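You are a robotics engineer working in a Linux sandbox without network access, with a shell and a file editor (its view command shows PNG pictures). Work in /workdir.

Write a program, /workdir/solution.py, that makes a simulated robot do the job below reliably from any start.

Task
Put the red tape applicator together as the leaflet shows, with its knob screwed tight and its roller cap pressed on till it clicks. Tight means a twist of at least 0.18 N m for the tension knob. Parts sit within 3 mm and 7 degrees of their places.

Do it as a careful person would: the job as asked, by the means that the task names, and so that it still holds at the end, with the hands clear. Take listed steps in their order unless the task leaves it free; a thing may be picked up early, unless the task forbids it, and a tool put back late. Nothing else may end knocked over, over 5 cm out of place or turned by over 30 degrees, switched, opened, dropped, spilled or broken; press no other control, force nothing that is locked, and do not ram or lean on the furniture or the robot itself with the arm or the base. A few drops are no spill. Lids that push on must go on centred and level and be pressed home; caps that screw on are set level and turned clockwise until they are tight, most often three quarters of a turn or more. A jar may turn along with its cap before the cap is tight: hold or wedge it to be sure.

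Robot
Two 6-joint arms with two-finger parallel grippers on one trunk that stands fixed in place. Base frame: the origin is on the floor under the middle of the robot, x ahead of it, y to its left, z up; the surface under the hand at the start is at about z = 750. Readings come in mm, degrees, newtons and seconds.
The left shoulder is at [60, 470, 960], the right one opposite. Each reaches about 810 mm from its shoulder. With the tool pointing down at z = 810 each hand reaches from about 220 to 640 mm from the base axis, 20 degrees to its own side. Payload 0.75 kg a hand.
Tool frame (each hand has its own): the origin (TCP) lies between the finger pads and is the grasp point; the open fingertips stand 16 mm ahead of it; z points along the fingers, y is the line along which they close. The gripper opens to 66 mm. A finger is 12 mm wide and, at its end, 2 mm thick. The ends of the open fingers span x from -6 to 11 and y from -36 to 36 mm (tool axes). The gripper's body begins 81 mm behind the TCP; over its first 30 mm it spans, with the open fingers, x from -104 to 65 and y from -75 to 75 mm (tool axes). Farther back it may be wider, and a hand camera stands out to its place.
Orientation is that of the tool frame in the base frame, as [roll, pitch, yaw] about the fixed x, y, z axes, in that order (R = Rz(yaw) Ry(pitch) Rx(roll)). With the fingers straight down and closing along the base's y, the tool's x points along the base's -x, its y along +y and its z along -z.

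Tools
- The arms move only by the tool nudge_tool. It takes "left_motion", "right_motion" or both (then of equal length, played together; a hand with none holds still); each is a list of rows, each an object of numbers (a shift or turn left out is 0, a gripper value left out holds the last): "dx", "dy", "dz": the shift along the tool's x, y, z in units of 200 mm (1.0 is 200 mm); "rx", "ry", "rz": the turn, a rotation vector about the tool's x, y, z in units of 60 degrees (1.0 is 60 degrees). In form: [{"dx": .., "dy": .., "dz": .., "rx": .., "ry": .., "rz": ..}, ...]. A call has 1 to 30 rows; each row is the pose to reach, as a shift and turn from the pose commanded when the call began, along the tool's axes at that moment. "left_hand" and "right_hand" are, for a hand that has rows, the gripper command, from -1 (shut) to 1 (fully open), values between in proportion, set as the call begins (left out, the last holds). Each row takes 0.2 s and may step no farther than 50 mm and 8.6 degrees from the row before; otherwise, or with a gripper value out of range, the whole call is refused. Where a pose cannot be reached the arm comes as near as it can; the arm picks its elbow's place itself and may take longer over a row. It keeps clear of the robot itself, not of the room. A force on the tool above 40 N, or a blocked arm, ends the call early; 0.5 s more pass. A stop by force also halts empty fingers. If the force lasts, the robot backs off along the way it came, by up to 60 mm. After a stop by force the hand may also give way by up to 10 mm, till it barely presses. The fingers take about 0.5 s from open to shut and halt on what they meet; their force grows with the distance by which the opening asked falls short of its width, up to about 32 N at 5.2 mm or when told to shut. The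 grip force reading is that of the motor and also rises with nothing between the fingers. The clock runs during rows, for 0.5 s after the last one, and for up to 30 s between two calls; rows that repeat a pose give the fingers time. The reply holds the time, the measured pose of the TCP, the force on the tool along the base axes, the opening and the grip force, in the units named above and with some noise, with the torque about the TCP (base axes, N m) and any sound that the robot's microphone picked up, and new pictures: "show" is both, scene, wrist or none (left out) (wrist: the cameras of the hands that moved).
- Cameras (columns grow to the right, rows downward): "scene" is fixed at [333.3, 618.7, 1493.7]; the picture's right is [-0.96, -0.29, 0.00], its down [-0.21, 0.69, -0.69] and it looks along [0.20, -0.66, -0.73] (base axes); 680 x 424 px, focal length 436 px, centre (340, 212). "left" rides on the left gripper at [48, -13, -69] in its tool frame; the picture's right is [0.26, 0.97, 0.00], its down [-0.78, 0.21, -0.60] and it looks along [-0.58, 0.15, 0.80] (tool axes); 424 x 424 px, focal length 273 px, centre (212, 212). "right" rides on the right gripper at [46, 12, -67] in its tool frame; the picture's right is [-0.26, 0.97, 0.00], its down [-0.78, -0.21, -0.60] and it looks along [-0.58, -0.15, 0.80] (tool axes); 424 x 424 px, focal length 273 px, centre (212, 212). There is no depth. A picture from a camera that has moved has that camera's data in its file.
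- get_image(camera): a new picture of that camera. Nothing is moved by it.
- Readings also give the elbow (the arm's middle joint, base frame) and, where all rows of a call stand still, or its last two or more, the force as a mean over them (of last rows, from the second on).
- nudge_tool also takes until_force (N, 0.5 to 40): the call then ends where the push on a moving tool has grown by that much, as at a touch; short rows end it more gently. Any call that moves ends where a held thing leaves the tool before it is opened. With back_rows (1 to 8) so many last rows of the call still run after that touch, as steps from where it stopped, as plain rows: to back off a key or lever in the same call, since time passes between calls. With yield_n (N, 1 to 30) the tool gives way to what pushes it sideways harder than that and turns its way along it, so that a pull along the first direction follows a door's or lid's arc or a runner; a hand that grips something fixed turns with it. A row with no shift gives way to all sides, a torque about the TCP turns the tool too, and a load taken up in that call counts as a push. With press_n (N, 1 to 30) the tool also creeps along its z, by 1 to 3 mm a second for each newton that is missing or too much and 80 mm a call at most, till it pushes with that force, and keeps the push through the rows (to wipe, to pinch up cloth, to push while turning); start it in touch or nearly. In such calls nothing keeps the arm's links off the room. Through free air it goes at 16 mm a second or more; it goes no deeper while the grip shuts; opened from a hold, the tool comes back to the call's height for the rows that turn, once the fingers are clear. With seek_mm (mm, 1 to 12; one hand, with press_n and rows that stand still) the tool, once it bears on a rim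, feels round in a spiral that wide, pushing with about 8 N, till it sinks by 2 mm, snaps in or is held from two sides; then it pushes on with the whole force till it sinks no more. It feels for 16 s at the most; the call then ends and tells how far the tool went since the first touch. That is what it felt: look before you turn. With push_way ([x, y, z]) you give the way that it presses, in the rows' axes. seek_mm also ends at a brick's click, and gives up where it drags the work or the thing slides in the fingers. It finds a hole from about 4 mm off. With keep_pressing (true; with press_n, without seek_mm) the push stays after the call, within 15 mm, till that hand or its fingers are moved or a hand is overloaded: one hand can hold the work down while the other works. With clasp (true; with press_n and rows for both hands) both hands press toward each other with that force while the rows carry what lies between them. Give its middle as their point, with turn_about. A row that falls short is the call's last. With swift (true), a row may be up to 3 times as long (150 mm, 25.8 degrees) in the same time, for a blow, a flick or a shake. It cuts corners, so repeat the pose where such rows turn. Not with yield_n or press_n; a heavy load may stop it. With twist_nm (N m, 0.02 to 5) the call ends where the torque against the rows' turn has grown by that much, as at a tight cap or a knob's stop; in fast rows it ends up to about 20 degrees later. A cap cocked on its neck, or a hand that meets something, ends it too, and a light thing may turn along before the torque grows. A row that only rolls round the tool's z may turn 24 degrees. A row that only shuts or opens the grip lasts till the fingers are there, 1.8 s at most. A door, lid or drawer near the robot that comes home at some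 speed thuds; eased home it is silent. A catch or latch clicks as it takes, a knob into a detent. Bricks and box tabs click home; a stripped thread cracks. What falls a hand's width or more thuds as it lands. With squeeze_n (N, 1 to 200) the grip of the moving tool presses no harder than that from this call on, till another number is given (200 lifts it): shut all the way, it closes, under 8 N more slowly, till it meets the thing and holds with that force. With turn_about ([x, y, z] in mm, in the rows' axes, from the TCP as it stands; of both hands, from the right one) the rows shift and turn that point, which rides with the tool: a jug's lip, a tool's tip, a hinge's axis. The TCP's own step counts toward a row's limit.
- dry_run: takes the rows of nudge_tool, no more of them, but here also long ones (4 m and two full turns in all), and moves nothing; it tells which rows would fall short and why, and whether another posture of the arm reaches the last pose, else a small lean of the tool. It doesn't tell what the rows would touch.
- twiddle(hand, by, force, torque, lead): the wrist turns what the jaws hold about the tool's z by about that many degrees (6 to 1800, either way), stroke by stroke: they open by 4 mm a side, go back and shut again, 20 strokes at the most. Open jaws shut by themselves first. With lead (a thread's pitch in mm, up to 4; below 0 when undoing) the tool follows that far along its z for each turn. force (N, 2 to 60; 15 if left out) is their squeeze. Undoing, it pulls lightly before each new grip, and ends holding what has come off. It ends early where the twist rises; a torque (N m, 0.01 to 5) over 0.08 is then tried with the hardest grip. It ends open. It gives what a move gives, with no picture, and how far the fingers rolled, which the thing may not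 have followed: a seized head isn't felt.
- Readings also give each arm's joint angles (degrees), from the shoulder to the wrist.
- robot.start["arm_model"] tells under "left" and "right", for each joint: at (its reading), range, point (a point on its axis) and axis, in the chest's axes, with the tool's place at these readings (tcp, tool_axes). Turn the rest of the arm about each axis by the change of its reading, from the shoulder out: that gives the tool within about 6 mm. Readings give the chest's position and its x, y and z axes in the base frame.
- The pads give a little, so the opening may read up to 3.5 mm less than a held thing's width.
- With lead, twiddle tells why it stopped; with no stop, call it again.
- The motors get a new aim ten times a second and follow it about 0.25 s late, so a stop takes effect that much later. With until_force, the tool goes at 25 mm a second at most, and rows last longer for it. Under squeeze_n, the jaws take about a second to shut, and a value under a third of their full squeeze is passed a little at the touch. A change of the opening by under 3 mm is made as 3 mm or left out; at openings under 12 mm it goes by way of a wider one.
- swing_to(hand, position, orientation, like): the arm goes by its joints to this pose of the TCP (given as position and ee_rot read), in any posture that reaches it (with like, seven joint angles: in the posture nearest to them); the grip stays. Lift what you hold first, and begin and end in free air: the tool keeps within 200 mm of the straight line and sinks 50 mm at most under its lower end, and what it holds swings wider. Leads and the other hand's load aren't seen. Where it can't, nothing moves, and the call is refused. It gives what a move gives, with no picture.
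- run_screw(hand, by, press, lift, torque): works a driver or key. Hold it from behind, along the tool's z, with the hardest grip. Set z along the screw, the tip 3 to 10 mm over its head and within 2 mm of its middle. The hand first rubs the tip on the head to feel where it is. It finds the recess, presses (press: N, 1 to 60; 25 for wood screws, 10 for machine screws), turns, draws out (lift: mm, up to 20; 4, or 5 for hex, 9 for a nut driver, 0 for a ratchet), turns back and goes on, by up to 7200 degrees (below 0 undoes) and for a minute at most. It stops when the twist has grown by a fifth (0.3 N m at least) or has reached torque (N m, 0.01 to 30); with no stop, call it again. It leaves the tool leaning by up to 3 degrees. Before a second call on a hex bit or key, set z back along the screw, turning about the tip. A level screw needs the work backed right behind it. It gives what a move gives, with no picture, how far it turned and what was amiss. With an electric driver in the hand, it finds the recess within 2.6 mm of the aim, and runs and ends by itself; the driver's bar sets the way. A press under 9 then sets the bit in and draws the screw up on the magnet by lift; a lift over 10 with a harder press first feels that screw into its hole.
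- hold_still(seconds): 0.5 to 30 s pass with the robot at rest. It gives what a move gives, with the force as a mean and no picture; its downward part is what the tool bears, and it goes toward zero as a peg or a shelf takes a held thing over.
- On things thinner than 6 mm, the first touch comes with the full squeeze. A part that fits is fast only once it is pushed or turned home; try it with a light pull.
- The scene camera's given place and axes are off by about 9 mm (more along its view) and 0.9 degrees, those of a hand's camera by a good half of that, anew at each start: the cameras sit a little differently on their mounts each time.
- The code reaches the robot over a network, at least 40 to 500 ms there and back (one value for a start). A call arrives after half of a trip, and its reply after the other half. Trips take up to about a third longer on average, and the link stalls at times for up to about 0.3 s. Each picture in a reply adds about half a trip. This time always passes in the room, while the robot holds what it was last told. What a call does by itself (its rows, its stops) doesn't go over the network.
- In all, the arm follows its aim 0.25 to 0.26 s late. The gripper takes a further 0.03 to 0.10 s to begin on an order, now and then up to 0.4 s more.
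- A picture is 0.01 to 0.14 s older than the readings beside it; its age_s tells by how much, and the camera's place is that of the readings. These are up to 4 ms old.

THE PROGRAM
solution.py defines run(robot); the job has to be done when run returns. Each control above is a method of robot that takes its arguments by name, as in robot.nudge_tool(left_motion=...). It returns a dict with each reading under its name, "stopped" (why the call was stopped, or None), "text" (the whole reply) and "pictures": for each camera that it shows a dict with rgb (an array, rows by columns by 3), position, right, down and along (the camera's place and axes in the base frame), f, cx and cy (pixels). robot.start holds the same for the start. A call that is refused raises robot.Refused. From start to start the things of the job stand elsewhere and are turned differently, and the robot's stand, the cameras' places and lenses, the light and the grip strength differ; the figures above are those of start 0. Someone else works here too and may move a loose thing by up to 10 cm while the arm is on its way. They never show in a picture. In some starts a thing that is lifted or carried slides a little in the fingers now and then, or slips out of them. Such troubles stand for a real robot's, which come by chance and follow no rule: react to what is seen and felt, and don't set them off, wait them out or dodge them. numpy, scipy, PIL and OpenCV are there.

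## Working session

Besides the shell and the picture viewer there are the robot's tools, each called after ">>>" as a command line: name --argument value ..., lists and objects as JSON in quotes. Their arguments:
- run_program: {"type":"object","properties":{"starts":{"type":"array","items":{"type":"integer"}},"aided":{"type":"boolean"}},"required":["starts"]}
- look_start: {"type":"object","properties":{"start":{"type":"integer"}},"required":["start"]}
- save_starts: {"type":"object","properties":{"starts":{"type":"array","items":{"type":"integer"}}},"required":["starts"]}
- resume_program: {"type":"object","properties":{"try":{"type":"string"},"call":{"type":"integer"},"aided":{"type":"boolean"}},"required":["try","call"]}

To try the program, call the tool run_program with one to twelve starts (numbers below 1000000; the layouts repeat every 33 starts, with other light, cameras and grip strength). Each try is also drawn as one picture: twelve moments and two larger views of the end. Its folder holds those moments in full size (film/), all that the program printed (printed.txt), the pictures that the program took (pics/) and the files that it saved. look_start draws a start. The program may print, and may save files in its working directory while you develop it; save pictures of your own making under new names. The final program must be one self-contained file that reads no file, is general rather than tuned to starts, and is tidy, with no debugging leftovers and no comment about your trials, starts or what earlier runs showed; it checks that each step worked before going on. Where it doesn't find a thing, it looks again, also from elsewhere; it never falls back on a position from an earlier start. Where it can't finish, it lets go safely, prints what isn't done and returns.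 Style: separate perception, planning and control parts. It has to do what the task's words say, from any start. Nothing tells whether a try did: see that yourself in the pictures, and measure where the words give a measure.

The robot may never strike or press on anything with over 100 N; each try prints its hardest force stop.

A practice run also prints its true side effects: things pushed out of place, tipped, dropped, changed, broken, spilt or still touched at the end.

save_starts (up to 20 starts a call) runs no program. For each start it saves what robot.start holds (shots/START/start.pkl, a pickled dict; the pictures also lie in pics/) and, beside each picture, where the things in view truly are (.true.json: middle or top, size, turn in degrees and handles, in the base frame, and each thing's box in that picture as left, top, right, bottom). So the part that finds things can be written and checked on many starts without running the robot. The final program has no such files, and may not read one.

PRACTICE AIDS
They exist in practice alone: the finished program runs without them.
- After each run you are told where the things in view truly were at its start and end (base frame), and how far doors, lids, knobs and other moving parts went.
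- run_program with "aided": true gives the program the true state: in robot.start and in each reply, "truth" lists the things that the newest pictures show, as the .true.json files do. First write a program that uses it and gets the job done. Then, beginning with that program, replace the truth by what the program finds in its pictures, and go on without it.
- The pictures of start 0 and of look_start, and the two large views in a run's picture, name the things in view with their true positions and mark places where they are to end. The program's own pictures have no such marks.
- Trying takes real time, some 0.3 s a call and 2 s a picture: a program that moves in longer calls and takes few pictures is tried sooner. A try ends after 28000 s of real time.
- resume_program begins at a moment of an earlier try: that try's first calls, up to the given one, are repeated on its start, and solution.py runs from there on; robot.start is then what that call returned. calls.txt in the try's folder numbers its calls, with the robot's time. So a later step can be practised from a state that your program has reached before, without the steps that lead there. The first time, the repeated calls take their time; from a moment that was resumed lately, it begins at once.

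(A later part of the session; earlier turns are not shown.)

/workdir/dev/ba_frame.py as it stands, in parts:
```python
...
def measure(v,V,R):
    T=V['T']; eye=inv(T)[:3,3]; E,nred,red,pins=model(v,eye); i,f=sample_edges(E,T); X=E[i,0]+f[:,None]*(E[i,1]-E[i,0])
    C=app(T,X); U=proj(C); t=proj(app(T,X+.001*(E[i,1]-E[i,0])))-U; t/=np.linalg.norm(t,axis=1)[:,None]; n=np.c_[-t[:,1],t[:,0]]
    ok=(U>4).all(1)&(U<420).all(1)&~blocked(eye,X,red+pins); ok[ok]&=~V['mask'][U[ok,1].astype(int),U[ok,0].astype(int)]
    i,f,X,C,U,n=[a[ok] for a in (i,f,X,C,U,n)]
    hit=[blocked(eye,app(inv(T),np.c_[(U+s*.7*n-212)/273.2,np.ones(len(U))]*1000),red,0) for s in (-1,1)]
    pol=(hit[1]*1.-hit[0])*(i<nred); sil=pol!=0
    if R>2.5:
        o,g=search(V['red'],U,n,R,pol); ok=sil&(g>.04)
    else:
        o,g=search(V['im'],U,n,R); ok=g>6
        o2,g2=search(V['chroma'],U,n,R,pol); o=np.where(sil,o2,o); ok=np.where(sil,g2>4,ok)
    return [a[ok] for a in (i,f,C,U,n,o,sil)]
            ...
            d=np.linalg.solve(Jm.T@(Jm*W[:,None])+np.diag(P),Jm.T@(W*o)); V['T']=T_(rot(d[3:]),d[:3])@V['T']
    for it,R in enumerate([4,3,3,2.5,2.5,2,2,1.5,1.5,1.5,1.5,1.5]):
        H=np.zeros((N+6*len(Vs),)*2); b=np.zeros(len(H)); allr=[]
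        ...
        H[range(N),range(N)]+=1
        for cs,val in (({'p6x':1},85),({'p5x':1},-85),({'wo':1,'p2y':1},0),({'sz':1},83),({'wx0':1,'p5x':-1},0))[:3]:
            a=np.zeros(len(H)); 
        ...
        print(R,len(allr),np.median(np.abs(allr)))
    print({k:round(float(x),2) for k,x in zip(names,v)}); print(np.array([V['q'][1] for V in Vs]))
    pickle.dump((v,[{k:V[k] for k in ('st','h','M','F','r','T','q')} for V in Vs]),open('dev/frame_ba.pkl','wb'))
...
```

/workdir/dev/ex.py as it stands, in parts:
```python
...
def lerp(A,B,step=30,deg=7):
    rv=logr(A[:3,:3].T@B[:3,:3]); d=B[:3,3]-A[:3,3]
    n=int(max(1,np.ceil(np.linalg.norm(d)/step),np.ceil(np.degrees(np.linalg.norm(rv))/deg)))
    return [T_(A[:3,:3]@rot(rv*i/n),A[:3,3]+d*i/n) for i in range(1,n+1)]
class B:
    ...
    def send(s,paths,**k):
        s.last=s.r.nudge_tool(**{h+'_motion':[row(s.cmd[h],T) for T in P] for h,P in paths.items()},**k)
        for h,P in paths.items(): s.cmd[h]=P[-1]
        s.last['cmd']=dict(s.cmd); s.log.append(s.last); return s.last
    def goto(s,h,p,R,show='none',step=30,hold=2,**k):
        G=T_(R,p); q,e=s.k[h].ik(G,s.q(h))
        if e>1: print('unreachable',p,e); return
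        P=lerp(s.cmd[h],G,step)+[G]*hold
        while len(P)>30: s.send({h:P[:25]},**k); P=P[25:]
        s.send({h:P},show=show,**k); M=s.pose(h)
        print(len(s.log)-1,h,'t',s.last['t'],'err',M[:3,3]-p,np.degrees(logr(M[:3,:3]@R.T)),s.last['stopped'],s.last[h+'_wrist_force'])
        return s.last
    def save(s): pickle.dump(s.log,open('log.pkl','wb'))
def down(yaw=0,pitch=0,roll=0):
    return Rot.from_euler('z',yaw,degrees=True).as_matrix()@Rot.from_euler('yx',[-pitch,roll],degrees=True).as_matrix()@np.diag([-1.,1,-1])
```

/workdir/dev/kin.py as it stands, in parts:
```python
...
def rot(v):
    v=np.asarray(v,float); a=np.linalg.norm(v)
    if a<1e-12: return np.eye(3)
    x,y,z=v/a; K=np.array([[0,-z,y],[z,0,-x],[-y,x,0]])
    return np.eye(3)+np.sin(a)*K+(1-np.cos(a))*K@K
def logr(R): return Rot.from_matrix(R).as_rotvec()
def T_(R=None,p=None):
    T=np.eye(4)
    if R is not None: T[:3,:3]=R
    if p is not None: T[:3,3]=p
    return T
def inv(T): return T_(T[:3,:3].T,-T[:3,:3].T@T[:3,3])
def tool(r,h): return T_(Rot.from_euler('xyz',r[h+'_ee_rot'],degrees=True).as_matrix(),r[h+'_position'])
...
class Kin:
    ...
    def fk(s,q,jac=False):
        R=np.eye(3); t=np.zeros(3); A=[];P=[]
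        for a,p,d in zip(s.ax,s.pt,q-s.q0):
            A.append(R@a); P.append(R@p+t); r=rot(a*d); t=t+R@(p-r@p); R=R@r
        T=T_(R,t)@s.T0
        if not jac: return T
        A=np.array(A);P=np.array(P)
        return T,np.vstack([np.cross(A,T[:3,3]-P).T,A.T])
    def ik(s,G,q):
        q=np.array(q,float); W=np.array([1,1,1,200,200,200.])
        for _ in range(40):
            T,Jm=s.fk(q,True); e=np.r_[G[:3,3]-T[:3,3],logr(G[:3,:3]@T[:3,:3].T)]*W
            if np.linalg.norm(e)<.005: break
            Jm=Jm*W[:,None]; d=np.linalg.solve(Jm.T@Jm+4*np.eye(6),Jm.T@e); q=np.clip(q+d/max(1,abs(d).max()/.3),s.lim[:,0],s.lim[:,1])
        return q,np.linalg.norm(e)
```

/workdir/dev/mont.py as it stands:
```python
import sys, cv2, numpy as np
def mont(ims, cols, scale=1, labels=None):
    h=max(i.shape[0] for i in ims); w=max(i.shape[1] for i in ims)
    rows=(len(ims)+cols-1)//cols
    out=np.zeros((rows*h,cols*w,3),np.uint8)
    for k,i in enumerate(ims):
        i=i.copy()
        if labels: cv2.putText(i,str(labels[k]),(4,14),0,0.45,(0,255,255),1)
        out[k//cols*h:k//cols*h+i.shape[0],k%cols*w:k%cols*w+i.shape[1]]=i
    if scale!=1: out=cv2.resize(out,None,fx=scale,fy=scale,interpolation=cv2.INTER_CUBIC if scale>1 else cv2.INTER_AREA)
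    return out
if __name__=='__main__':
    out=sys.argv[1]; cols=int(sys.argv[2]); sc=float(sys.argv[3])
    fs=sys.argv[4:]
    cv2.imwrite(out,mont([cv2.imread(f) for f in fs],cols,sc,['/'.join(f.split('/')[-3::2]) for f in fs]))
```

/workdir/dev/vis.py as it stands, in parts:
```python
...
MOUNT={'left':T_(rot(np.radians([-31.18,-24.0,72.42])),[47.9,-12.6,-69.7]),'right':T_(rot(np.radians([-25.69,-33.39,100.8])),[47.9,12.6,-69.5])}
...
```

View /workdir/v/a.png

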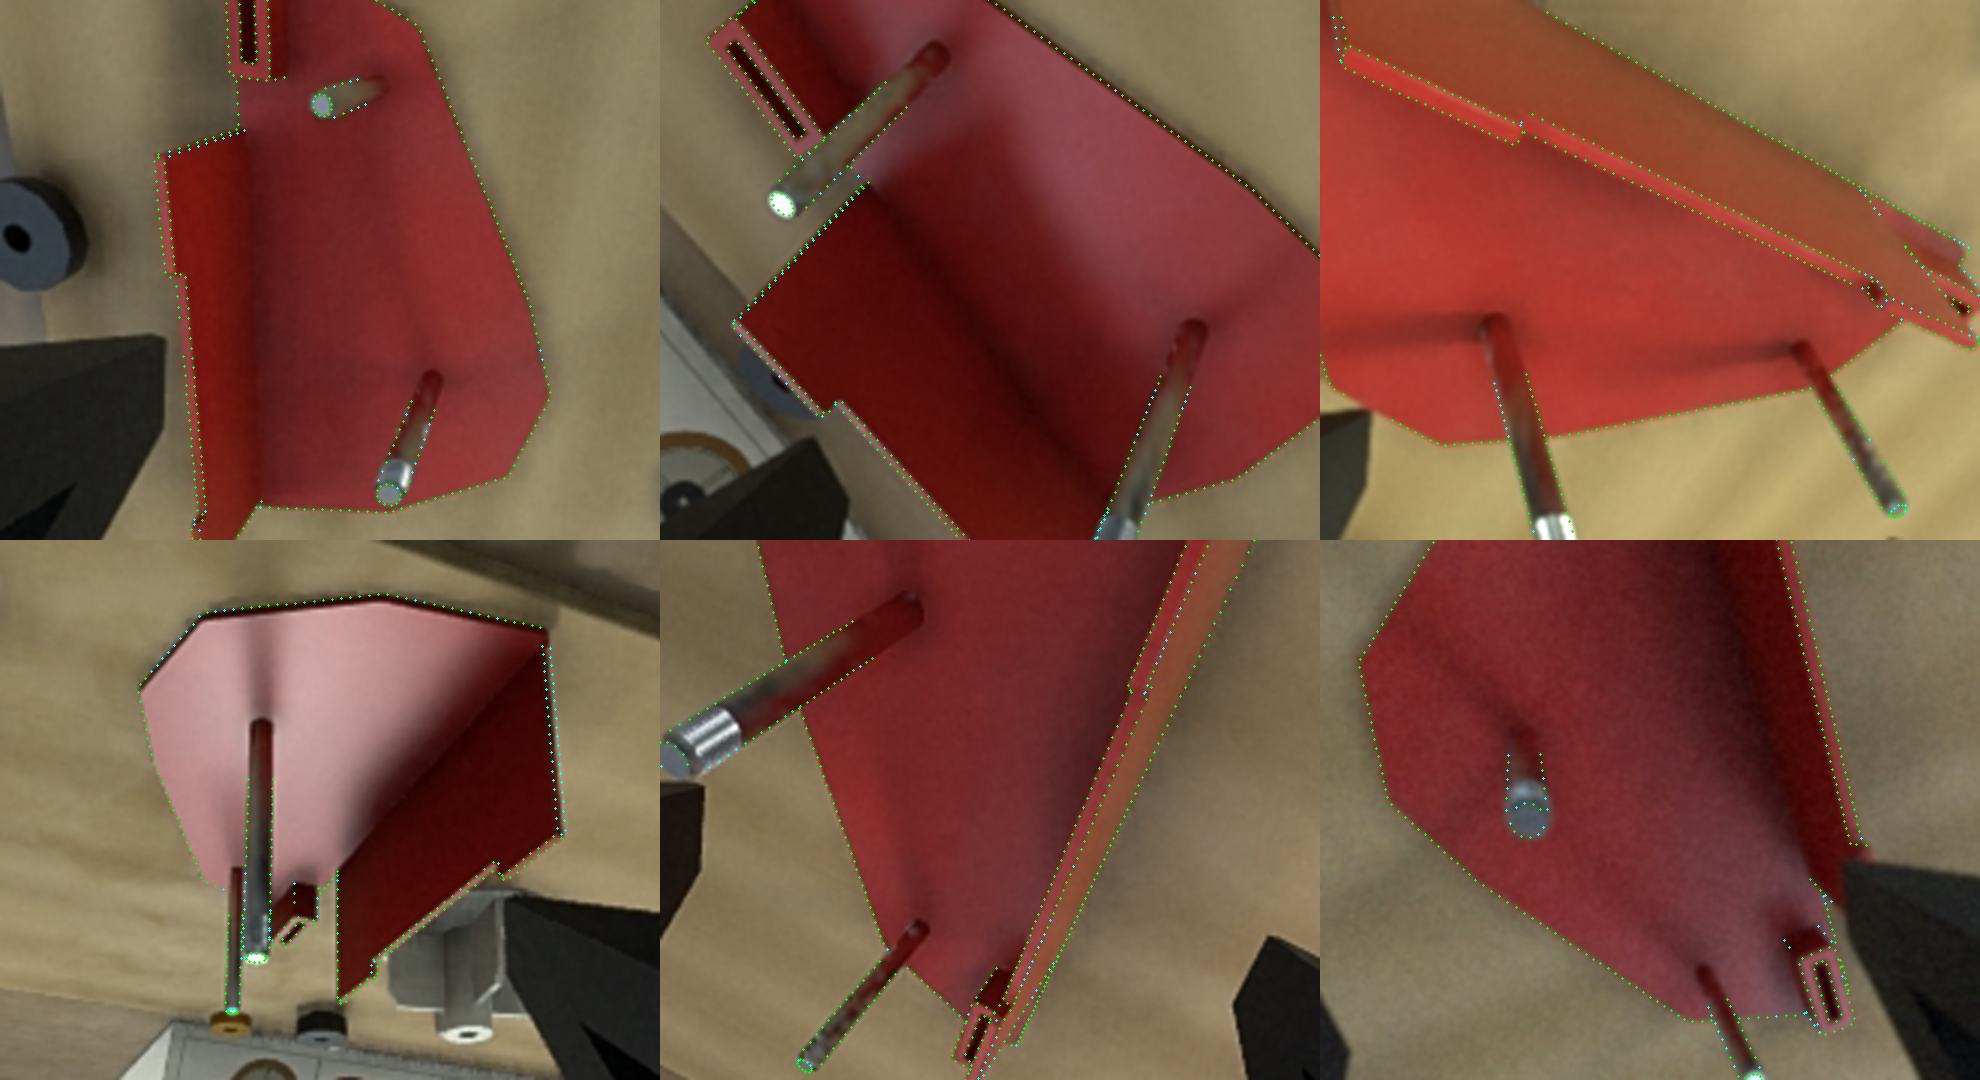

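```bash
cd /workdir; python3 - <<'E'
s=open('dev/ba_frame.py').read()
a=s.index("G0={"); b=s.index("names=")
s=s[:a]+"G0={'p0x': 73, 'p0y': 1, 'p1x': 5, 'p1y': -39, 'p2x': -25, 'p2y': -51, 'p3x': -57, 'p3y': -41, 'p4x': -79, 'p4y': 1, 'p5x': -85.0, 'p5y': 51, 'p6x': 85.0, 'p6y': 51, 'p7x': 85.2, 'p7y': 35, 't': 3.0, 'sx': -25, 'sy': -11, 'sz': 83, 'sr': 3.14, 'sR': 3.76, 'px': 58, 'py': 11, 'pz': 66, 'pr': 2.1, 'pR': 2.84, 'kx0': 57, 'kx1': 84.4, 'ky0': 36.4, 'ky1': 47.2, 'kz': 20, 'lx0': 60.3, 'lx1': 81.2, 'ly0': 39.9, 'ly1': 43.8, 'wx1': 42.2, 'wy': 48.6, 'wo': 51., 'wz': 62, 'n1': 15.2, 'n0': -57.2, 'nz': 56, 'wx0': -81}\n"+s[b:]
s=s.replace("({'wx0':1,'p5x':-1},0))[:3]","({'p6y':1,'p5y':-1},0),({'p6y':1,'wo':-1},0))").replace("[4,3,3,2.5,2.5,2,2,1.5,1.5,1.5,1.5,1.5]","[2.5,2,2,1.5,1.5,1.2,1.2,1.2,1.2]").replace("np.array([V['q'][1] for V in Vs])","np.sort([V['q'][1] for V in Vs])[-10:]")
s=s.replace("ok=np.where(sil,g2>4,ok)","ok=np.where(sil,g2>4,ok)&((i<8)|(i>=16)|(R>2))")
open('dev/ba_frame.py','w').write(s)
E
OMP_NUM_THREADS=1 python3 dev/ba_frame.py; cat > dev/kerr.py <<'E'
import sys; sys.path.insert(0,'/workdir/dev')
from vis import *; import pickle
np.set_printoptions(precision=2,suppress=True,linewidth=170)
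v,Vs=pickle.load(open('dev/frame_ba.pkl','rb'))
for V in Vs[:36:2]+Vs[36::6]:
    h=V['h']; Tt=V['F']@inv(V['T'])@inv(V['M']); Tr=tool(V['r'],h)
    print(V['st'],h,np.array(V['r'][h+'_joint angles'])[J],Tt[:3,3]-Tr[:3,3],np.degrees(logr(Tt[:3,:3]@Tr[:3,:3].T)),'%.2f'%V['q'][1])
E
python3 dev/kerr.py
```

```text
2.5 44502 0.3615470752120018
2 38537 0.1964528225362301
2 38632 0.17646052315831184
1.5 38277 0.17105460911989212
1.5 38299 0.16686103183763984
1.2 37673 0.15384442806243914
1.2 37702 0.1497477062046526
1.2 37755 0.14806266966373333
1.2 37775 0.14736044704914075
{'p0x': 72.65, 'p0y': 0.54, 'p1x': 4.84, 'p1y': -39.28, 'p2x': -25.17, 'p2y': -51.25, 'p3x': -57.02, 'p3y': -41.3, 'p4x': -79.09, 'p4y': 0.74, 'p5x': -85.0, 'p5y': 51.25, 'p6x': 85.0, 'p6y': 51.25, 'p7x': 85.98, 'p7y': 34.65, 't': 2.67, 'sx': -25.13, 'sy': -11.37, 'sz': 83.0, 'sr': 3.15, 'sR': 3.83, 'px': 58.03, 'py': 10.6, 'pz': 65.81, 'pr': 2.12, 'pR': 2.87, 'kx0': 57.15, 'kx1': 84.75, 'ky0': 36.28, 'ky1': 47.06, 'kz': 19.72, 'lx0': 60.5, 'lx1': 81.5, 'ly0': 39.78, 'ly1': 43.67, 'wx1': 42.47, 'wy': 48.74, 'wo': 51.25, 'wz': 61.67, 'n1': 15.29, 'n0': -57.53, 'nz': 55.67, 'wx0': -80.81}
[0.31 0.33 0.33 0.34 0.35 0.35 0.36 0.44 0.5  0.56]
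3 left [ 58.9  44.6  40.6  -3.2  91.6 139. ] [-2.74 -5.35  1.96] [-0.79 -1.75  1.06] 0.10
3 left [ 58.8  23.   95.4 -15.8  43.8  -4.4] [-3.95 -6.71  2.72] [-1.64 -0.95 -0.05] 0.12
3 left [ 49.4  34.7  57.4   2.1  90.2 -37.5] [-1.41 -4.8   0.94] [-0.62 -1.49  1.1 ] 0.09
3 left [ 66.4   4.8 124.2 -47.3  28.5  38.2] [-7.2  -7.09  2.11] [-1.87  0.03 -0.98] 0.24
3 left [ 57.8  59.1  29.7  -6.7  91.8 124.6] [-2.12 -5.59  1.57] [-0.76 -1.92  0.86] 0.17
3 left [50.7 31.3 60.9 13.  81.6 95.8] [-2.21 -4.33  0.86] [-0.32 -1.63  1.31] 0.09
3 left [ 72.7  42.3  52.3 -27.5  80.3 152.4] [-4.84 -6.33  3.94] [-1.75 -1.42  0.08] 0.16
3 left [ 52.7  17.1 105.8   3.6  30.6  54.6] [-3.44 -4.95  3.  ] [-1.25 -1.16  0.46] 0.14
3 left [ 54.8  16.9  92.8  -1.3  49.2 118.4] [-3.06 -4.34  2.72] [-1.08 -1.34  0.61] 0.08
3 right [ 73.3  40.5  71.8 -41.   61.6 151.7] [-0.27 -5.55 -3.61] [-0.57  1.13  0.43] 0.16
3 right [ 70.6  43.3  57.  -27.9  83.2  -8.3] [-1.59 -3.34 -3.33] [0.3  1.63 1.03] 0.14
3 right [ 82.2  18.8 101.3 -46.7  53.1  76.6] [-1.05 -6.03 -3.56] [-0.57  1.05  0.42] 0.18
3 right [ 66.2  26.4  87.4 -22.7  52.    6. ] [-1.42 -3.59 -1.73] [0.43 1.03 0.57] 0.14
3 right [ 65.2  44.2  59.7 -17.2  70.5  52.8] [-0.75 -2.95 -1.54] [0.5  1.02 0.76] 0.17
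3 right [ 60.   26.9  88.6 -12.6  44.6  18.3] [-0.63 -3.24 -0.51] [0.71 0.53 0.35] 0.14
3 right [ 72.7  42.7  44.8 -15.6  89.8  80.2] [-0.34 -1.14 -3.53] [0.18 0.95 0.98] 0.22
3 right [ 44.5  38.3  56.7  17.5  82.  -57.4] [-0.27 -1.4   1.77] [1.87 0.44 0.57] 0.12
3 right [ 69.5  44.9  39.9 -23.8 100.7 -24.4] [-1.97 -1.32 -3.11] [0.44 1.45 1.26] 0.14
24 left [ 52.1  46.6  46.3  -2.8  86.  -53.2] [ 0.27 -4.05 -0.71] [ 1.45 -2.8  -4.32] 0.15
24 left [ 71.4  10.8 116.3 -46.4  32.5  40.4] [ -3.38 -10.97   3.38] [ 1.75 -3.41 -5.73] 0.26
24 left [ 76.3  43.3  57.8 -31.   80.3 109.6] [-1.31 -7.46  4.3 ] [ 1.87 -2.98 -4.57] 0.22
24 right [ 52.8  18.   90.6   4.6  46.5 152.4] [ 1.76 -2.28  0.7 ] [-0.52  0.43  0.63] 0.09
24 right [ 78.8  36.2  74.2 -39.7  74.1 144.3] [ 5.09 12.04 32.03] [ 0.5   5.22 -3.02] 0.34
24 right [ 64.9  42.1  57.3 -18.4  84.1  -6.2] [ 1.92 -1.71  1.23] [-0.27  1.15  0.5 ] 0.08
13 left [ 81.8  24.5  98.4 -51.6  42.7 117.6] [ 1.34 -2.62  2.61] [ 1.05 -2.47 -2.51] 0.12
13 left [ 73.1  49.4  55.4 -38.9  70.6  24. ] [ 2.19 -2.91  3.03] [ 1.49 -2.49 -1.56] 0.12
13 left [ 75.8  34.7  76.5 -40.   59.9  39.5] [ 6.88  6.12 16.41] [ 1.63  0.7  -4.97] 0.36
13 right [ 68.6  14.3 117.1 -54.4  41.1  62.4] [-0.48 11.18  4.75] [-1.23 -2.48  3.38] 0.19
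13 right [ 33.2  19.2  87.6  19.7  66.5 -49.4] [-0.95 -0.57 -3.6 ] [-2.68 -2.3   2.29] 0.31
13 right [ 66.2  23.2  92.2 -30.6  64.4 -13.5] [2.52 7.37 5.04] [-1.51 -2.64  2.76] 0.21
```

```bash
cd /workdir; cat > dev/kerr.py <<'E'
import sys; sys.path.insert(0,'/workdir/dev')
from vis import *; import pickle
from scipy.optimize import least_squares
np.set_printoptions(precision=2,suppress=True,linewidth=190)
v,Vs=pickle.load(open('dev/frame_ba.pkl','rb'))
def ex(x): return T_(rot(np.radians(x[3:6])),x[:3])
for st in (3,24,13):
  L0=pickle.load(open(f'runs/007_start{st}/log.pkl','rb'))[0]
  for h in MOUNT:
    k=Kin(L0,h); W=[V for V in Vs if V['st']==st and V['h']==h and V['q'][1]<.27]
    D=[]
    for V in W:
        Tr=tool(V['r'],h); q=k.ik(Tr,np.radians(V['r'][h+'_joint angles'])[J])[0]; qc=k.ik(V['r']['cmd'][h],q)[0]
        Jm=k.fk(q,True)[1]; tau=Jm.T@np.r_[np.array(V['r'][h+'_mean force'])/1000,V['r'][h+'_torque']]
        D.append((q,qc-q,Jm[2]/500,tau,V['F']@inv(V['T'])@inv(V['M']),V['F']))
    def res(x,use,raw=False):
        x=x*use; r=[]
        for q,e,gr,tau,Tt,F in D:
            T=F@ex(x[12:18])@inv(F)@k.fk(q+np.radians(x[:6]+x[18:24]*gr+x[24:30]*tau))@ex(x[6:12])
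            r+=[np.r_[T[:3,3]-Tt[:3,3],np.degrees(logr(T[:3,:3]@Tt[:3,:3].T))]]
        r=np.array(r)
        return r if raw else np.r_[(r*[1,1,1,4,4,4]).ravel(),x*np.r_[[.1]*6,[.05]*3,[.1]*3,[.1]*3,[.5]*3,[.3]*12]]
    print(st,h,len(D))
    for name,use in (('q+frame2d',np.r_[[1]*6,[0]*6,1,1,0,0,0,1,[0]*12]),('+tool',np.r_[[1]*9,[0]*3,1,1,0,0,0,1,[0]*12]),('+all',np.r_[[1]*18,[0]*12]),('+tool,grav,tau',np.r_[[1]*9,[0]*3,1,1,0,0,0,1,[1]*12]),('everything',np.ones(30))):
        s=least_squares(res,np.zeros(30),args=(use,),loss='soft_l1',f_scale=.5); r=res(s.x,use,True)
        print('  ',name,np.median(abs(r),0)*1.48,s.x[use>0] if name in('+tool','+tool,grav,tau') else '')
E
OMP_NUM_THREADS=1 python3 dev/kerr.py
```

```text
3 left 18
   q+frame2d [0.37 0.29 0.49 0.15 0.18 0.06] 
   +tool [0.26 0.43 0.4  0.14 0.16 0.05] [ 0.74 -0.26  0.19 -0.96 -1.57  1.47 -0.4   0.06  0.23 -1.02 -2.05  0.34]
   +all [0.29 0.33 0.27 0.1  0.06 0.09] 
   +tool,grav,tau [0.19 0.37 0.25 0.1  0.1  0.08] [ 0.76 -0.59  0.05 -1.06 -1.55  1.46 -0.37  0.04  0.76 -0.7  -1.83  0.36 -0.   -0.21 -0.41 -0.93 -0.13 -0.01 -0.01 -0.02  0.   -0.11  0.01  0.06]
   everything [0.22 0.31 0.18 0.07 0.08 0.09] 
3 right 18
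   q+frame2d [0.43 0.6  0.54 0.13 0.19 0.1 ] 
   +tool [0.34 0.57 0.5  0.13 0.19 0.1 ] [-0.53 -0.27  0.6   1.44 -0.75 -1.48 -0.34  0.13  0.1   2.32 -1.23  0.06]
   +all [0.29 0.27 0.15 0.07 0.07 0.06] 
   +tool,grav,tau [0.47 0.4  0.36 0.13 0.16 0.08] [-0.54 -0.11  0.85  1.48 -0.77 -1.46 -0.24  0.12 -0.33  2.15 -1.13  0.06 -0.    0.14  0.31  0.52  0.73  0.    0.01  0.    0.01  0.06  0.   -0.04]
   everything [0.29 0.25 0.16 0.05 0.05 0.05] 
24 left 12
   q+frame2d [0.58 0.36 0.34 0.27 0.11 0.08] 
   +tool [0.39 0.28 0.4  0.26 0.1  0.08] [ 1.24  0.37 -0.54 -3.21 -0.46 -3.21 -0.29  0.15  0.75 -0.9  -0.18  0.31]
   +all [0.27 0.2  0.29 0.11 0.09 0.08] 
   +tool,grav,tau [0.3  0.26 0.23 0.14 0.14 0.09] [ 1.23  0.27 -0.57 -3.21 -0.46 -3.23 -0.21  0.02  0.91 -0.92 -0.21  0.32 -0.   -0.08 -0.09 -0.11 -0.38 -0.   -0.   -0.02  0.01  0.02 -0.03  0.3 ]
   everything [0.3  0.16 0.19 0.08 0.06 0.08] 
24 right 17
   q+frame2d [0.28 0.55 0.21 0.13 0.12 0.08] 
   +tool [0.26 0.22 0.36 0.11 0.14 0.07] [-0.41 -0.26  0.14  0.68  0.54 -1.03 -0.56 -0.04 -0.15  1.46  0.99  0.22]
   +all [0.14 0.23 0.3  0.07 0.03 0.04] 
   +tool,grav,tau [0.21 0.23 0.34 0.11 0.13 0.07] [-0.42 -0.47 -0.43  0.66  0.63 -1.09 -0.5  -0.02  0.26  1.35  0.92  0.21 -0.   -0.19 -0.78 -0.64  0.19  0.    0.02  0.02 -0.01  0.1   0.01 -0.4 ]
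   everything [0.14 0.18 0.19 0.07 0.04 0.06] 
13 left 16
   q+frame2d [0.38 0.58 0.17 0.07 0.07 0.05] 
   +tool [0.3  0.21 0.24 0.08 0.07 0.04] [ 0.74  0.28  0.01 -2.78  0.42 -0.18 -0.43  0.17 -0.22  2.04 -1.65 -0.35]
   +all [0.19 0.13 0.29 0.08 0.04 0.05] 
   +tool,grav,tau [0.25 0.26 0.23 0.06 0.09 0.03] [ 0.75  0.34  0.01 -2.8   0.46 -0.15 -0.51  0.18 -0.24  2.07 -1.66 -0.35  0.    0.06 -0.04 -0.05  0.71  0.   -0.01  0.01 -0.01  0.12  0.    0.33]
   everything [0.14 0.18 0.19 0.05 0.04 0.04] 
13 right 13
   q+frame2d [0.53 0.48 0.37 0.3  0.24 0.1 ] 
   +tool [0.45 0.26 0.33 0.29 0.22 0.09] [ 1.11  0.11  0.12 -3.71 -0.12 -0.49 -0.05  0.04 -0.76  0.53  3.4  -0.53]
   +all [0.42 0.25 0.31 0.14 0.16 0.06] 
   +tool,grav,tau [0.34 0.27 0.42 0.12 0.15 0.07] [ 1.16 -0.96  1.7  -3.88 -0.12 -0.35 -0.1  -0.02  0.04  1.26  5.   -0.48  0.   -0.7   1.95 -1.75 -0.43 -0.   -0.05  0.02 -0.01 -0.12  0.03  0.09]
   everything [0.38 0.22 0.17 0.07 0.1  0.07] 
```

```bash
cd /workdir; cat > dev/fric.py <<'E'
import sys; sys.path.insert(0,'/workdir/dev')
from ex import *
from scipy.optimize import least_squares
D=[];arms=0
for run in ('006_start3','006_start12','007_start3','007_start24','007_start13'):
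  L=pickle.load(open(f'/workdir/runs/{run}/log.pkl','rb'))
  for h in ('left','right'):
    k=Kin(L[0],h); qp=None
    for i,r in enumerate(L):
        q=k.ik(tool(r,h),np.radians(r[h+'_joint angles'])[J])[0]
        if i and (i==1 or abs(r['cmd'][h]-L[i-1]['cmd'][h]).max()>0) and 'out of reach' not in r['text'] and abs(q-qp).max()>1e-3:
            qc=k.ik(r['cmd'][h],q)[0]; T,Jm=k.fk(q,True); F=np.r_[np.array(r[h+'_wrist_force'])/1000,r[h+'_torque']]
            D.append((arms,q,np.degrees(qc-q),Jm.T@F,Jm[2]/500,np.degrees(q-qp),np.linalg.inv(Jm)[:,:3]*57.3,(Jm[2]+T[2,2]*0+np.cross(Jm[3:].T,-130*T[:3,2])[:,2])/500))
        qp=q
    arms+=1
A,Q,E,TAU,GR,DQ,JI,G2=[np.array(x) for x in zip(*D)]
print(len(A))
def feats(Q): return np.c_[np.sin(Q[:,1]),np.cos(Q[:,1]),np.sin(Q[:,1]+Q[:,2])]
def res(x,raw=False):
    off=x[:30].reshape(10,3); c=x[30:36]; g=x[36:42]
    e=E-np.einsum('nij,nj->ni',JI,off[A]); r=e-c*TAU-g*G2; r[:,1]-=feats(Q)@x[42:45]; r[:,2]-=np.sin(Q[:,1]+Q[:,2])*x[45]
    return (r,e) if raw else np.r_[r.ravel(),x*.01]
s=least_squares(res,np.zeros(46),loss='soft_l1',f_scale=.2); r,e=res(s.x,True)
print(s.x[:30].reshape(10,3)); print('c',s.x[30:36],'g',s.x[36:42],s.x[42:]); print('resid',np.median(abs(r),0)*1.48)
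for j in range(6):
    m=abs(DQ[:,j])>2.5; sg=np.sign(DQ[m,j]); X=np.c_[G2[m,j],sg,sg*abs(G2[m,j])]
    t=least_squares(lambda p:X@p-e[m,j],np.zeros(3),loss='soft_l1',f_scale=.1); u=least_squares(lambda p:X@p-TAU[m,j],np.zeros(3),loss='soft_l1',f_scale=.1)
    print(j,m.sum(),'e:',t.x,'%.2f'%(np.median(abs(t.fun))*1.48),'tau:',u.x,'%.2f'%(np.median(abs(u.fun))*1.48),'per arm',np.array([np.median((e[m,j]-G2[m,j]*t.x[0])[A[m]==a]*sg[A[m]==a]) if (A[m]==a).any() else 0 for a in range(4,10)]))
E
OMP_NUM_THREADS=1 python3 dev/fric.py
```

```text
460
[[-1.5   0.17  0.21]
 [-2.8  -0.24 -0.95]
 [-0.34 -0.86  0.52]
 [-2.35  0.04 -0.06]
 [-0.45  0.02 -0.65]
 [-2.21  0.66 -1.88]
 [-0.84 -0.58 -0.07]
 [-0.05 -0.07  0.47]
 [-0.15 -1.44 -1.7 ]
 [-1.52  0.81 -0.05]]
c [-0.12 -0.32 -0.17 -0.37  0.03 -2.07] g [ 0.   12.77 -1.85  3.01  3.36  0.92] [ 7.79  1.69  6.53 -1.63]
resid [0.29 0.23 0.28 0.19 0.23 0.26]
0 122 e: [0.   0.19 0.  ] 0.24 tau: [ 0.   -0.19  0.  ] 0.78 per arm [0.18 0.02 0.33 0.1  0.24 0.12]
1 126 e: [ 1.26 -0.18  0.89] 0.21 tau: [-0.61  0.47 -0.29] 0.44 per arm [0.67 0.66 0.69 0.6  0.74 0.59]
2 134 e: [0.75 0.2  0.45] 0.33 tau: [-0.41 -0.55 -4.31] 0.95 per arm [0.52 0.6  0.46 0.5  0.46 0.41]
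3 142 e: [2.33 0.11 0.14] 0.18 tau: [-2.17 -0.14  4.02] 0.28 per arm [0.16 0.08 0.06 0.13 0.05 0.13]
4 162 e: [ 3.72  0.09 -1.85] 0.27 tau: [-12.55   0.51  43.52] 1.41 per arm [ 0.    0.07  0.03 -0.02  0.08  0.07]
5 162 e: [1212.7     0.29 -591.29] 0.24 tau: [ -11.8    -0.12 1141.71] 0.05 per arm [0.24 0.32 0.31 0.24 0.31 0.28]
```

```bash
cd /workdir; python3 - <<'E'
import sys; sys.path.insert(0,'/workdir/dev')
from ex import *
L=pickle.load(open(f'/workdir/runs/007_start24/log.pkl','rb')); h='left'
k=Kin(L[0],h); qp=None
for i,r in enumerate(L[:29]):
    q=k.ik(tool(r,h),np.radians(r[h+'_joint angles'])[J])[0]
    if i>1:
        qc=k.ik(r['cmd'][h],q)[0]; P=lerp(L[i-1]['cmd'][h],r['cmd'][h],5,1); qb=k.ik(P[max(0,len(P)-3)],qc)[0]
        T,Jm=k.fk(q,True)
        print(i,np.degrees(q).round(0),np.sign(qc-qb).astype(int),np.degrees(qc-q),Jm.T@np.r_[np.array(r[h+'_wrist_force'])/1000,r[h+'_torque']],r[h+'_wrist_force'],r[h+'_torque'],r['text'].count('reach'))
E
```

```text
2 [51. 16. 82. -0. 83. 51.] [ 1  1 -1  1 -1  1] [ 0.37 -0.38 -0.39  0.11  0.47  0.56] [-0.17 -1.87 -1.86 -0.09 -0.34 -0.1 ] [2.0, -1.5, 4.8] [0.08, 0.12, -0.1] 0
3 [ 52.  47.  46.  -3.  86. -53.] [-1  1 -1  1  1 -1] [-0.06 -0.78 -0.76 -0.04 -0.27 -0.39] [-0.06  1.61  4.03  0.06  3.39  0.09] [-10.6, 13.1, -1.3] [0.03, -0.01, 0.09] 0
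4 [ 84.  17. 111. -56.  41. 126.] [ 1  1 -1 -1  1  1] [ 0.2  -0.22 -0.35 -0.05  0.46  0.22] [ 0.18 -2.13 -2.35 -0.57 -0.46 -0.  ] [0.8, -3.0, 4.2] [-0.03, 0.1, -0.07] 0
5 [ 63.  29.  86. -16.  48.  -1.] [-1  1 -1  1  1 -1] [-0.27 -0.44 -1.16 -0.23  0.17  0.09] [-0.48  0.46  3.12  0.21  1.97  0.09] [-5.0, 9.6, 0.6] [-0.05, -0.04, 0.09] 0
6 [ 77.  44.  54. -36.  92. -10.] [ 1  1 -1 -1  1 -1] [ 0.13 -0.27 -1.49 -0.32  0.45 -0.26] [-2.84  1.    4.07  0.39  3.66  0.16] [-3.5, 19.1, -1.4] [-0.19, 0.03, 0.08] 0
7 [ 54.  43.  44.   3.  96. -33.] [-1  1 -1  1  1 -1] [-0.05 -0.58 -1.01 -0.05  0.06  0.01] [0.74 2.19 4.88 0.14 3.98 0.11] [-13.2, 15.8, -4.2] [-0.02, -0.11, 0.11] 0
8 [ 77.  49.  57. -39.  84.  -7.] [ 1  1 -1 -1  1  1] [-0.04 -0.31 -1.48 -0.2   0.45  0.27] [-2.22  1.16  3.96  0.57  3.3  -0.16] [-3.5, 17.0, 0.5] [-0.03, 0.18, -0.17] 0
9 [ 71.  11. 116. -47.  33.  41.] [-1 -1  1 -1 -1  1] [-0.2  -1.49 -0.3   0.1   0.35  0.24] [ 1.47  0.2  -3.19 -0.31 -1.74 -0.01] [2.2, -11.2, -1.6] [0.15, 0.02, 0.07] 0
10 [ 60.  40.  54. -13.  85. -14.] [-1  1 -1  1  1 -1] [-0.28 -0.67 -1.02  0.16  0.06 -0.24] [-1.03  1.98  4.98  0.11  3.76  0.09] [-9.6, 16.9, -3.0] [-0.09, -0.14, 0.06] 0
11 [ 55.  39.  48.  12.  86. 101.] [ 1 -1  1  1 -1  1] [-0.31 -2.33  0.22  0.07 -0.49  0.42] [-0.45 -0.79 -3.6   0.01 -3.35 -0.16] [9.3, -13.6, 1.8] [-0.02, -0.1, -0.14] 0
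12 [ 74.  46.  57. -31.  86.  18.] [ 1 -1  1 -1 -1 -1] [ 0.25 -2.1  -0.33 -0.32  0.28 -0.36] [ 0.73  0.12 -2.28 -0.05 -2.41  0.17] [3.7, -10.6, -2.1] [-0.22, 0.03, 0.09] 0
13 [ 84.  31.  79. -40.  77.  50.] [ 1 -1  1 -1 -1  1] [ 0.21 -1.81 -0.11 -0.26  0.16  0.75] [ 1.95  0.35 -3.64 -0.47 -3.11 -0.09] [1.9, -16.1, -1.6] [0.13, 0.1, 0.0] 0
14 [58. 22. 98. -1. 33. 63.] [-1 -1  1  1 -1 -1] [-0.21 -2.01  0.3   0.2  -0.58  0.18] [ 0.14  0.15 -3.41 -0.13 -1.96 -0.12] [6.7, -10.8, -1.9] [0.18, 0.0, -0.08] 0
15 [ 76.  43.  58. -31.  80. 110.] [ 1  1 -1 -1  1  1] [ 0.12 -0.47 -1.05 -0.4   0.02  0.55] [-1.61  1.35  4.35  0.55  3.48 -0.06] [-4.5, 17.5, -0.8] [-0.07, 0.09, -0.1] 0
16 [ 60.  23.  84.  -4.  52. 124.] [-1 -1  1  1 -1  1] [-0.2  -2.18  0.34  0.21 -0.23  0.67] [ 0.39 -0.12 -3.93 -0.13 -2.66 -0.14] [7.4, -13.1, -0.1] [0.18, -0.02, -0.1] 0
17 [ 73.  48.  57. -35.  79.  56.] [ 1  1 -1 -1 -1 -1] [ 0.16 -0.23 -1.23 -0.35  0.29 -0.47] [-0.89  0.06  1.59  0.3   1.69  0.16] [-2.6, 7.4, 1.2] [0.0, 0.09, 0.21] 0
18 [ 74.  40.  76. -42.  64.  32.] [ 1 -1  1 -1 -1 -1] [ 0.2  -1.92 -0.46 -0.14  0.31 -0.25] [ 1.3   0.47 -3.53 -0.54 -2.98  0.12] [5.2, -15.2, -3.8] [-0.01, -0.08, 0.14] 0
19 [ 70.  48.  52. -24.  77. 148.] [-1 -1  1  1 -1  1] [-0.37 -1.02 -0.52  0.13 -0.26  0.5 ] [-0.87  0.86  2.21 -0.02  1.86 -0.14] [-2.5, 8.3, 0.0] [0.18, 0.01, -0.08] 0
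20 [ 70.  35.  74. -25.  57. 164.] [ 1 -1  1 -1 -1  1] [ 0.35 -2.16  0.06 -0.43 -0.47  0.79] [ 1.    0.34 -3.6  -0.28 -2.9  -0.1 ] [5.8, -15.2, -2.3] [0.12, 0.06, -0.06] 0
21 [57. 22. 94.  0. 66. 56.] [-1 -1  1 -1  1 -1] [-0.29 -1.71  0.15 -0.06 -0.16  0.15] [ 0.5   0.31 -3.18  0.22 -2.49  0.08] [5.3, -10.5, -3.0] [-0.08, -0.13, 0.08] 0
22 [57. 22. 94.  0. 66. 56.] [0 0 0 0 0 0] [-0.28 -1.75  0.17 -0.09 -0.28  0.27] [ 0.18  0.21 -2.17  0.12 -1.72  0.11] [3.8, -7.0, -2.1] [-0.07, -0.11, 0.11] 0
23 [57. 22. 94.  0. 66. 56.] [0 0 0 0 0 0] [-0.23 -1.47 -0.31 -0.12  0.15  0.23] [ 0.37  0.33 -3.24  0.1  -2.35 -0.06] [6.1, -10.6, -2.6] [0.09, 0.04, -0.06] 0
24 [57. 22. 94. -0. 66. 56.] [0 0 0 0 0 0] [-0.21 -1.49 -0.27  0.07 -0.13  0.27] [ 0.55  0.76 -1.47  0.13 -1.3  -0.08] [2.9, -6.4, -2.7] [0.11, 0.02, -0.08] 0
25 [57. 22. 94. -0. 66. 56.] [0 0 0 0 0 0] [-0.22 -1.44 -0.31  0.1   0.    0.25] [ 0.    0.34 -1.47 -0.14 -1.13 -0.16] [3.6, -4.8, -1.6] [0.07, 0.04, -0.16] 0
26 [57. 22. 94.  0. 66. 56.] [0 0 0 0 0 0] [-0.2  -1.39 -0.35 -0.03 -0.2   0.23] [ 0.03  0.7  -0.38 -0.12 -0.65 -0.08] [1.6, -2.2, -2.3] [-0.04, -0.11, -0.08] 0
27 [57. 21. 94.  0. 66. 56.] [0 0 0 0 0 0] [-0.17 -1.34 -0.43 -0.06  0.05  0.27] [-0.05  0.57 -1.83  0.07 -1.47  0.11] [4.2, -6.6, -2.4] [0.09, 0.06, 0.11] 0
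28 [57. 17. 86.  0. 79. 56.] [ 1 -1 -1 -1  1  1] [-0.12 -1.31 -1.7  -0.05  0.57  0.32] [0.29 2.12 1.67 0.12 0.08 0.06] [-1.3, 0.5, -5.2] [-0.06, -0.1, 0.06] 0
```

```bash
cd /workdir; python3 - <<'E'
import sys; sys.path.insert(0,'/workdir/dev')
from ex import *
for st,h,rng in ((24,'left',range(21,31)),(24,'right',range(48,57)),(3,'left',range(21,31)),(13,'right',range(48,57))):
  L=pickle.load(open(f'/workdir/runs/007_start{st}/log.pkl','rb'))
  k=Kin(L[0],h); print(st,h)
  for i in rng:
    r=L[i]; q=k.ik(tool(r,h),np.radians(r[h+'_joint angles'])[J])[0]; qc=k.ik(r['cmd'][h],q)[0]
    print(i,r['t'],r[h+'_gripper_width'],r[h+'_position'],r[h+'_ee_rot'],r[h+'_joint angles'],np.degrees(qc-q),r[h+'_wrist_force'])
E
```

```text
24 left
21 68.8 66.0 [297.1, 109.1, 887.8] [178.6, -1.0, 179.6] [56.7, 21.9, 0.0, 93.6, 0.1, 66.3, 56.2] [-0.29 -1.71  0.15 -0.06 -0.16  0.15] [5.3, -10.5, -3.0]
22 70.8 53.0 [296.9, 109.4, 887.6] [178.5, -1.1, 179.5] [56.6, 21.8, 0.0, 93.6, 0.1, 66.4, 56.1] [-0.28 -1.75  0.17 -0.09 -0.28  0.27] [3.8, -7.0, -2.1]
23 73.0 40.0 [296.6, 110.3, 887.4] [178.7, -1.0, 179.6] [56.6, 21.6, 0.0, 94.0, 0.2, 66.0, 56.0] [-0.23 -1.47 -0.31 -0.12  0.15  0.23] [6.1, -10.6, -2.6]
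24 75.1 26.0 [296.8, 111.3, 887.5] [178.4, -1.0, 179.5] [56.6, 21.6, 0.0, 94.1, 0.0, 66.2, 56.1] [-0.21 -1.49 -0.27  0.07 -0.13  0.27] [2.9, -6.4, -2.7]
25 77.2 13.0 [297.0, 111.1, 887.7] [178.5, -0.9, 179.5] [56.6, 21.5, 0.0, 94.1, 0.0, 66.1, 56.1] [-0.22 -1.44 -0.31  0.1   0.    0.25] [3.6, -4.8, -1.6]
26 79.3 0.0 [296.3, 111.7, 887.9] [178.4, -1.1, 179.6] [56.6, 21.5, 0.0, 94.1, 0.1, 66.4, 56.1] [-0.2  -1.39 -0.35 -0.03 -0.2   0.23] [1.6, -2.2, -2.3]
27 81.7 65.9 [296.7, 111.4, 887.9] [178.6, -1.0, 179.6] [56.5, 21.5, 0.0, 94.1, 0.1, 66.2, 56.1] [-0.17 -1.34 -0.43 -0.06  0.05  0.27] [4.2, -6.6, -2.4]
28 83.6 65.9 [296.1, 113.0, 961.5] [178.0, -1.4, 179.6] [56.5, 17.0, 0.0, 86.2, 0.1, 79.3, 56.1] [-0.12 -1.31 -1.7  -0.05  0.57  0.32] [-1.3, 0.5, -5.2]
29 87.0 65.9 [301.4, 419.6, 995.1] [179.7, -0.6, 179.8] [11.9, -19.4, 0.0, 122.4, -0.1, 77.6, 11.7] [-0.16 -0.94 -0.17  0.18  0.46 -0.  ] [7.2, -3.2, 1.3]
30 90.0 65.9 [300.9, 419.8, 994.8] [179.7, -0.7, 179.8] [11.9, -19.4, 0.0, 122.5, -0.1, 77.7, 11.7] [-0.13 -0.92 -0.25  0.16  0.42  0.04] [6.5, -2.9, 2.0]
24 right
48 155.1 66.0 [306.1, -43.7, 976.8] [-159.6, -13.6, -92.2] [69.3, 31.3, 0.0, 63.9, -23.6, 91.0, -20.1] [-0.05 -2.08  0.13 -0.1  -0.19 -0.34] [5.2, 15.4, 0.8]
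49 159.2 66.0 [296.9, -152.0, 888.5] [-178.6, -0.8, -179.3] [53.4, 15.8, 0.0, 102.9, -0.1, 62.9, 52.7] [-0.38 -1.5  -0.24  0.24  0.14  0.22] [5.7, 8.2, -2.0]
50 161.2 53.0 [296.5, -152.3, 888.7] [-178.7, -1.1, -179.6] [53.3, 15.8, 0.0, 103.0, 0.1, 62.9, 52.7] [-0.25 -1.46 -0.26 -0.1   0.02  0.22] [1.7, 3.5, -2.8]
51 163.3 40.0 [297.3, -152.2, 888.6] [-178.8, -0.8, -179.5] [53.3, 15.7, 0.0, 103.1, 0.0, 62.7, 52.7] [-0.25 -1.41 -0.35  0.1   0.32  0.21] [5.6, 7.3, -1.5]
52 165.4 26.0 [296.9, -152.9, 888.6] [-178.7, -0.8, -179.8] [53.3, 15.7, 0.0, 103.1, -0.1, 62.8, 53.1] [-0.26 -1.32 -0.48  0.16  0.29 -0.13] [2.7, 3.3, -2.5]
53 167.7 13.0 [296.3, -153.0, 889.0] [-178.7, -1.1, -179.8] [53.3, 15.6, 0.0, 103.1, 0.1, 63.0, 52.9] [-0.21 -1.32 -0.4  -0.11  0.02  0.06] [1.3, 3.8, -2.2]
54 169.8 0.0 [297.0, -152.7, 888.9] [-178.8, -0.8, -179.7] [53.3, 15.6, 0.0, 103.1, 0.0, 62.7, 52.9] [-0.24 -1.29 -0.47  0.09  0.32  0.02] [5.2, 7.5, -1.9]
55 173.1 65.7 [296.9, -153.7, 889.1] [-178.5, -0.9, -179.7] [53.3, 15.6, 0.0, 103.1, -0.1, 63.1, 52.9] [-0.22 -1.3  -0.41  0.21 -0.03 -0.  ] [-1.4, -2.9, -0.9]
56 175.1 65.7 [296.2, -153.3, 965.3] [-178.4, -1.2, -179.6] [53.3, 10.4, 0.0, 94.9, 0.0, 76.7, 52.9] [-0.24 -1.2  -1.26  0.01  0.47  0.17] [-0.1, 0.7, -5.0]
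3 left
21 71.0 65.9 [298.6, 153.3, 889.7] [178.8, -0.7, 179.8] [53.1, 15.6, 0.0, 103.0, -0.1, 62.9, 52.8] [-0.31 -1.66  0.26  0.19  0.02 -0.19] [4.5, -6.8, -2.0]
22 73.0 53.0 [298.6, 153.1, 889.7] [178.9, -0.7, 179.8] [53.1, 15.6, 0.0, 103.0, -0.1, 62.7, 52.8] [-0.29 -1.64  0.23  0.12  0.11 -0.14] [5.8, -9.2, -2.0]
23 74.8 40.1 [297.9, 154.1, 889.6] [178.7, -0.9, 179.8] [53.0, 15.5, 0.0, 103.1, -0.1, 63.0, 52.8] [-0.27 -1.61  0.16  0.08 -0.13 -0.09] [3.9, -6.2, -1.9]
24 76.6 26.0 [298.0, 154.0, 889.7] [178.7, -0.9, 179.8] [53.0, 15.5, 0.0, 103.1, -0.1, 63.0, 52.8] [-0.27 -1.62  0.2   0.08 -0.16 -0.09] [3.9, -5.0, -2.1]
25 78.4 12.9 [298.1, 154.0, 889.8] [178.7, -0.8, 179.8] [53.0, 15.5, 0.0, 103.1, -0.1, 62.9, 52.8] [-0.29 -1.59  0.17  0.17 -0.1  -0.16] [3.2, -5.6, -1.5]
26 80.2 0.0 [298.3, 153.9, 889.7] [178.8, -0.8, 179.8] [53.0, 15.4, 0.0, 103.2, -0.1, 62.8, 52.8] [-0.25 -1.58  0.14  0.1   0.   -0.09] [5.5, -8.3, -2.3]
27 82.6 65.5 [298.2, 154.0, 889.7] [178.8, -0.8, 179.8] [53.0, 15.4, 0.0, 103.2, -0.1, 62.8, 52.8] [-0.25 -1.56  0.11  0.1   0.01 -0.09] [-0.6, 0.8, -1.1]
28 84.2 65.5 [296.6, 155.7, 966.2] [178.2, -1.3, 179.8] [53.0, 10.2, 0.0, 95.0, 0.0, 77.1, 52.8] [-0.27 -1.43 -0.78  0.05 -0.   -0.06] [-0.2, -0.3, -4.8]
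29 86.9 65.5 [300.3, 419.4, 997.2] [-180.0, -0.8, 179.8] [11.8, -19.5, 0.0, 122.2, 0.1, 78.2, 11.5] [ 0.01 -0.74  0.07 -0.16 -0.12  0.24] [7.5, -2.9, 2.2]
30 89.9 65.5 [299.9, 419.6, 996.9] [-180.0, -0.9, 179.9] [11.7, -19.6, 0.0, 122.3, 0.1, 78.2, 11.5] [ 0.05 -0.73  0.01 -0.18 -0.15  0.19] [5.9, -3.7, 1.1]
13 right
48 142.3 65.9 [367.2, -54.6, 897.1] [-168.6, -12.3, -108.8] [58.8, 43.7, 0.0, 55.4, -13.8, 90.5, -12.6] [ 0.21 -1.29  0.2  -0.27 -0.2   0.2 ] [5.5, 7.0, 2.5]
49 145.5 65.9 [297.5, -196.4, 891.1] [-179.0, -1.2, -179.2] [48.9, 10.0, 0.0, 111.0, 0.3, 60.6, 48.0] [-0.13 -1.43  0.03 -0.26 -0.15  0.81] [6.5, 7.3, -1.2]
50 147.3 53.0 [297.6, -197.3, 891.0] [-179.0, -0.9, -179.4] [48.9, 9.8, 0.0, 111.3, 0.0, 60.3, 48.2] [-0.15 -1.22 -0.28 -0.01  0.16  0.47] [5.9, 8.3, -1.3]
51 149.1 40.0 [297.2, -197.8, 891.1] [-178.9, -1.0, -179.4] [48.9, 9.7, 0.0, 111.4, 0.0, 60.4, 48.2] [-0.14 -1.19 -0.31 -0.02  0.01  0.48] [4.1, 4.4, -2.8]
52 150.8 25.9 [296.8, -198.6, 891.2] [-178.7, -1.1, -179.4] [48.9, 9.7, 0.0, 111.3, 0.0, 60.7, 48.3] [-0.13 -1.16 -0.33  0.05 -0.21  0.45] [0.4, 0.8, -2.8]
53 152.7 13.0 [298.3, -198.1, 891.2] [-179.0, -0.9, -179.6] [48.7, 9.7, 0.0, 111.4, 0.1, 60.3, 48.2] [ 0.02 -1.18 -0.3  -0.01  0.13  0.43] [4.2, 3.9, -0.3]
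54 154.4 0.0 [298.2, -198.2, 891.3] [-179.0, -0.9, -179.6] [48.7, 9.7, 0.0, 111.4, 0.1, 60.3, 48.2] [ 0.02 -1.14 -0.32 -0.01  0.12  0.43] [2.2, 3.4, -3.1]
55 156.4 65.9 [298.2, -198.3, 891.4] [-179.0, -0.9, -179.6] [48.7, 9.7, 0.0, 111.4, 0.1, 60.4, 48.2] [ 0.03 -1.12 -0.33 -0.01  0.11  0.44] [2.6, 3.8, -2.5]
56 158.0 65.9 [298.8, -198.4, 967.3] [-178.4, -1.4, -179.6] [48.7, 4.4, 0.0, 102.6, 0.1, 75.2, 48.2] [ 0.1  -1.53 -0.61  0.02  0.01  0.51] [0.8, 1.1, -4.1]
```

```bash
cd /workdir; cat > solution.py <<'E'
import sys; sys.path.insert(0,'/workdir/dev')
from ex import *
def run(robot):
    sys.stdout=open('out.txt','w')
    b=B(robot); D=[]
    for pos,yaw,pi in (([300,330,900],0,0),([330,200,900],30,0),([420,180,890],-30,0),([500,200,880],0,0),([520,200,930],0,20),([380,150,1000],60,0),([250,200,890],0,0),([440,300,990],0,-10)):
        for h,sg in (('left',1),('right',-1)):
            T=T_(down(yaw*sg,pi),np.array(pos)*[1,sg,1.])
            r=robot.swing_to(hand=h,position=T[:3,3].tolist(),orientation=Rot.from_matrix(T[:3,:3]).as_euler('xyz',degrees=True).tolist()); b.last=r; b.cmd[h]=T
            print(h,pos,r[h+'_position'],r[h+'_ee_rot'],r['t'])
        q={h:b.k[h].ik(b.cmd[h],b.q(h))[0] for h in b.k}
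        for sg in ([1,-1,1,1,1,1],[-1,1,-1,-1,-1,-1],[1,1,1,1,-1,1],[-1,-1,-1,-1,1,-1]):
            st=np.radians(2.4)*np.array(sg)
            b.send({h:[b.k[h].fk(q[h]+st*f) for f in (.3,.55,.75,.9,1,1)] for h in q})
            for h in q:
                q[h]=q[h]+st; D.append((h,b.q(h),np.degrees(q[h]-b.q(h)),sg))
    pickle.dump(D,open('fr.pkl','wb'))
    b.goto('right',[330,-130,950],down(0))
    b.goto('left',[330,130,900],down(-90,25),show='wrist')
    b.goto('right',[330,-130,950],down(90)); b.goto('left',[330,130,900],down(-90,25),show='wrist')
    b.goto('right',[330,-130,950],down(-80)); b.goto('left',[330,130,900],down(-90,25),show='wrist')
    b.save()
E
```

```text
(no output)
```

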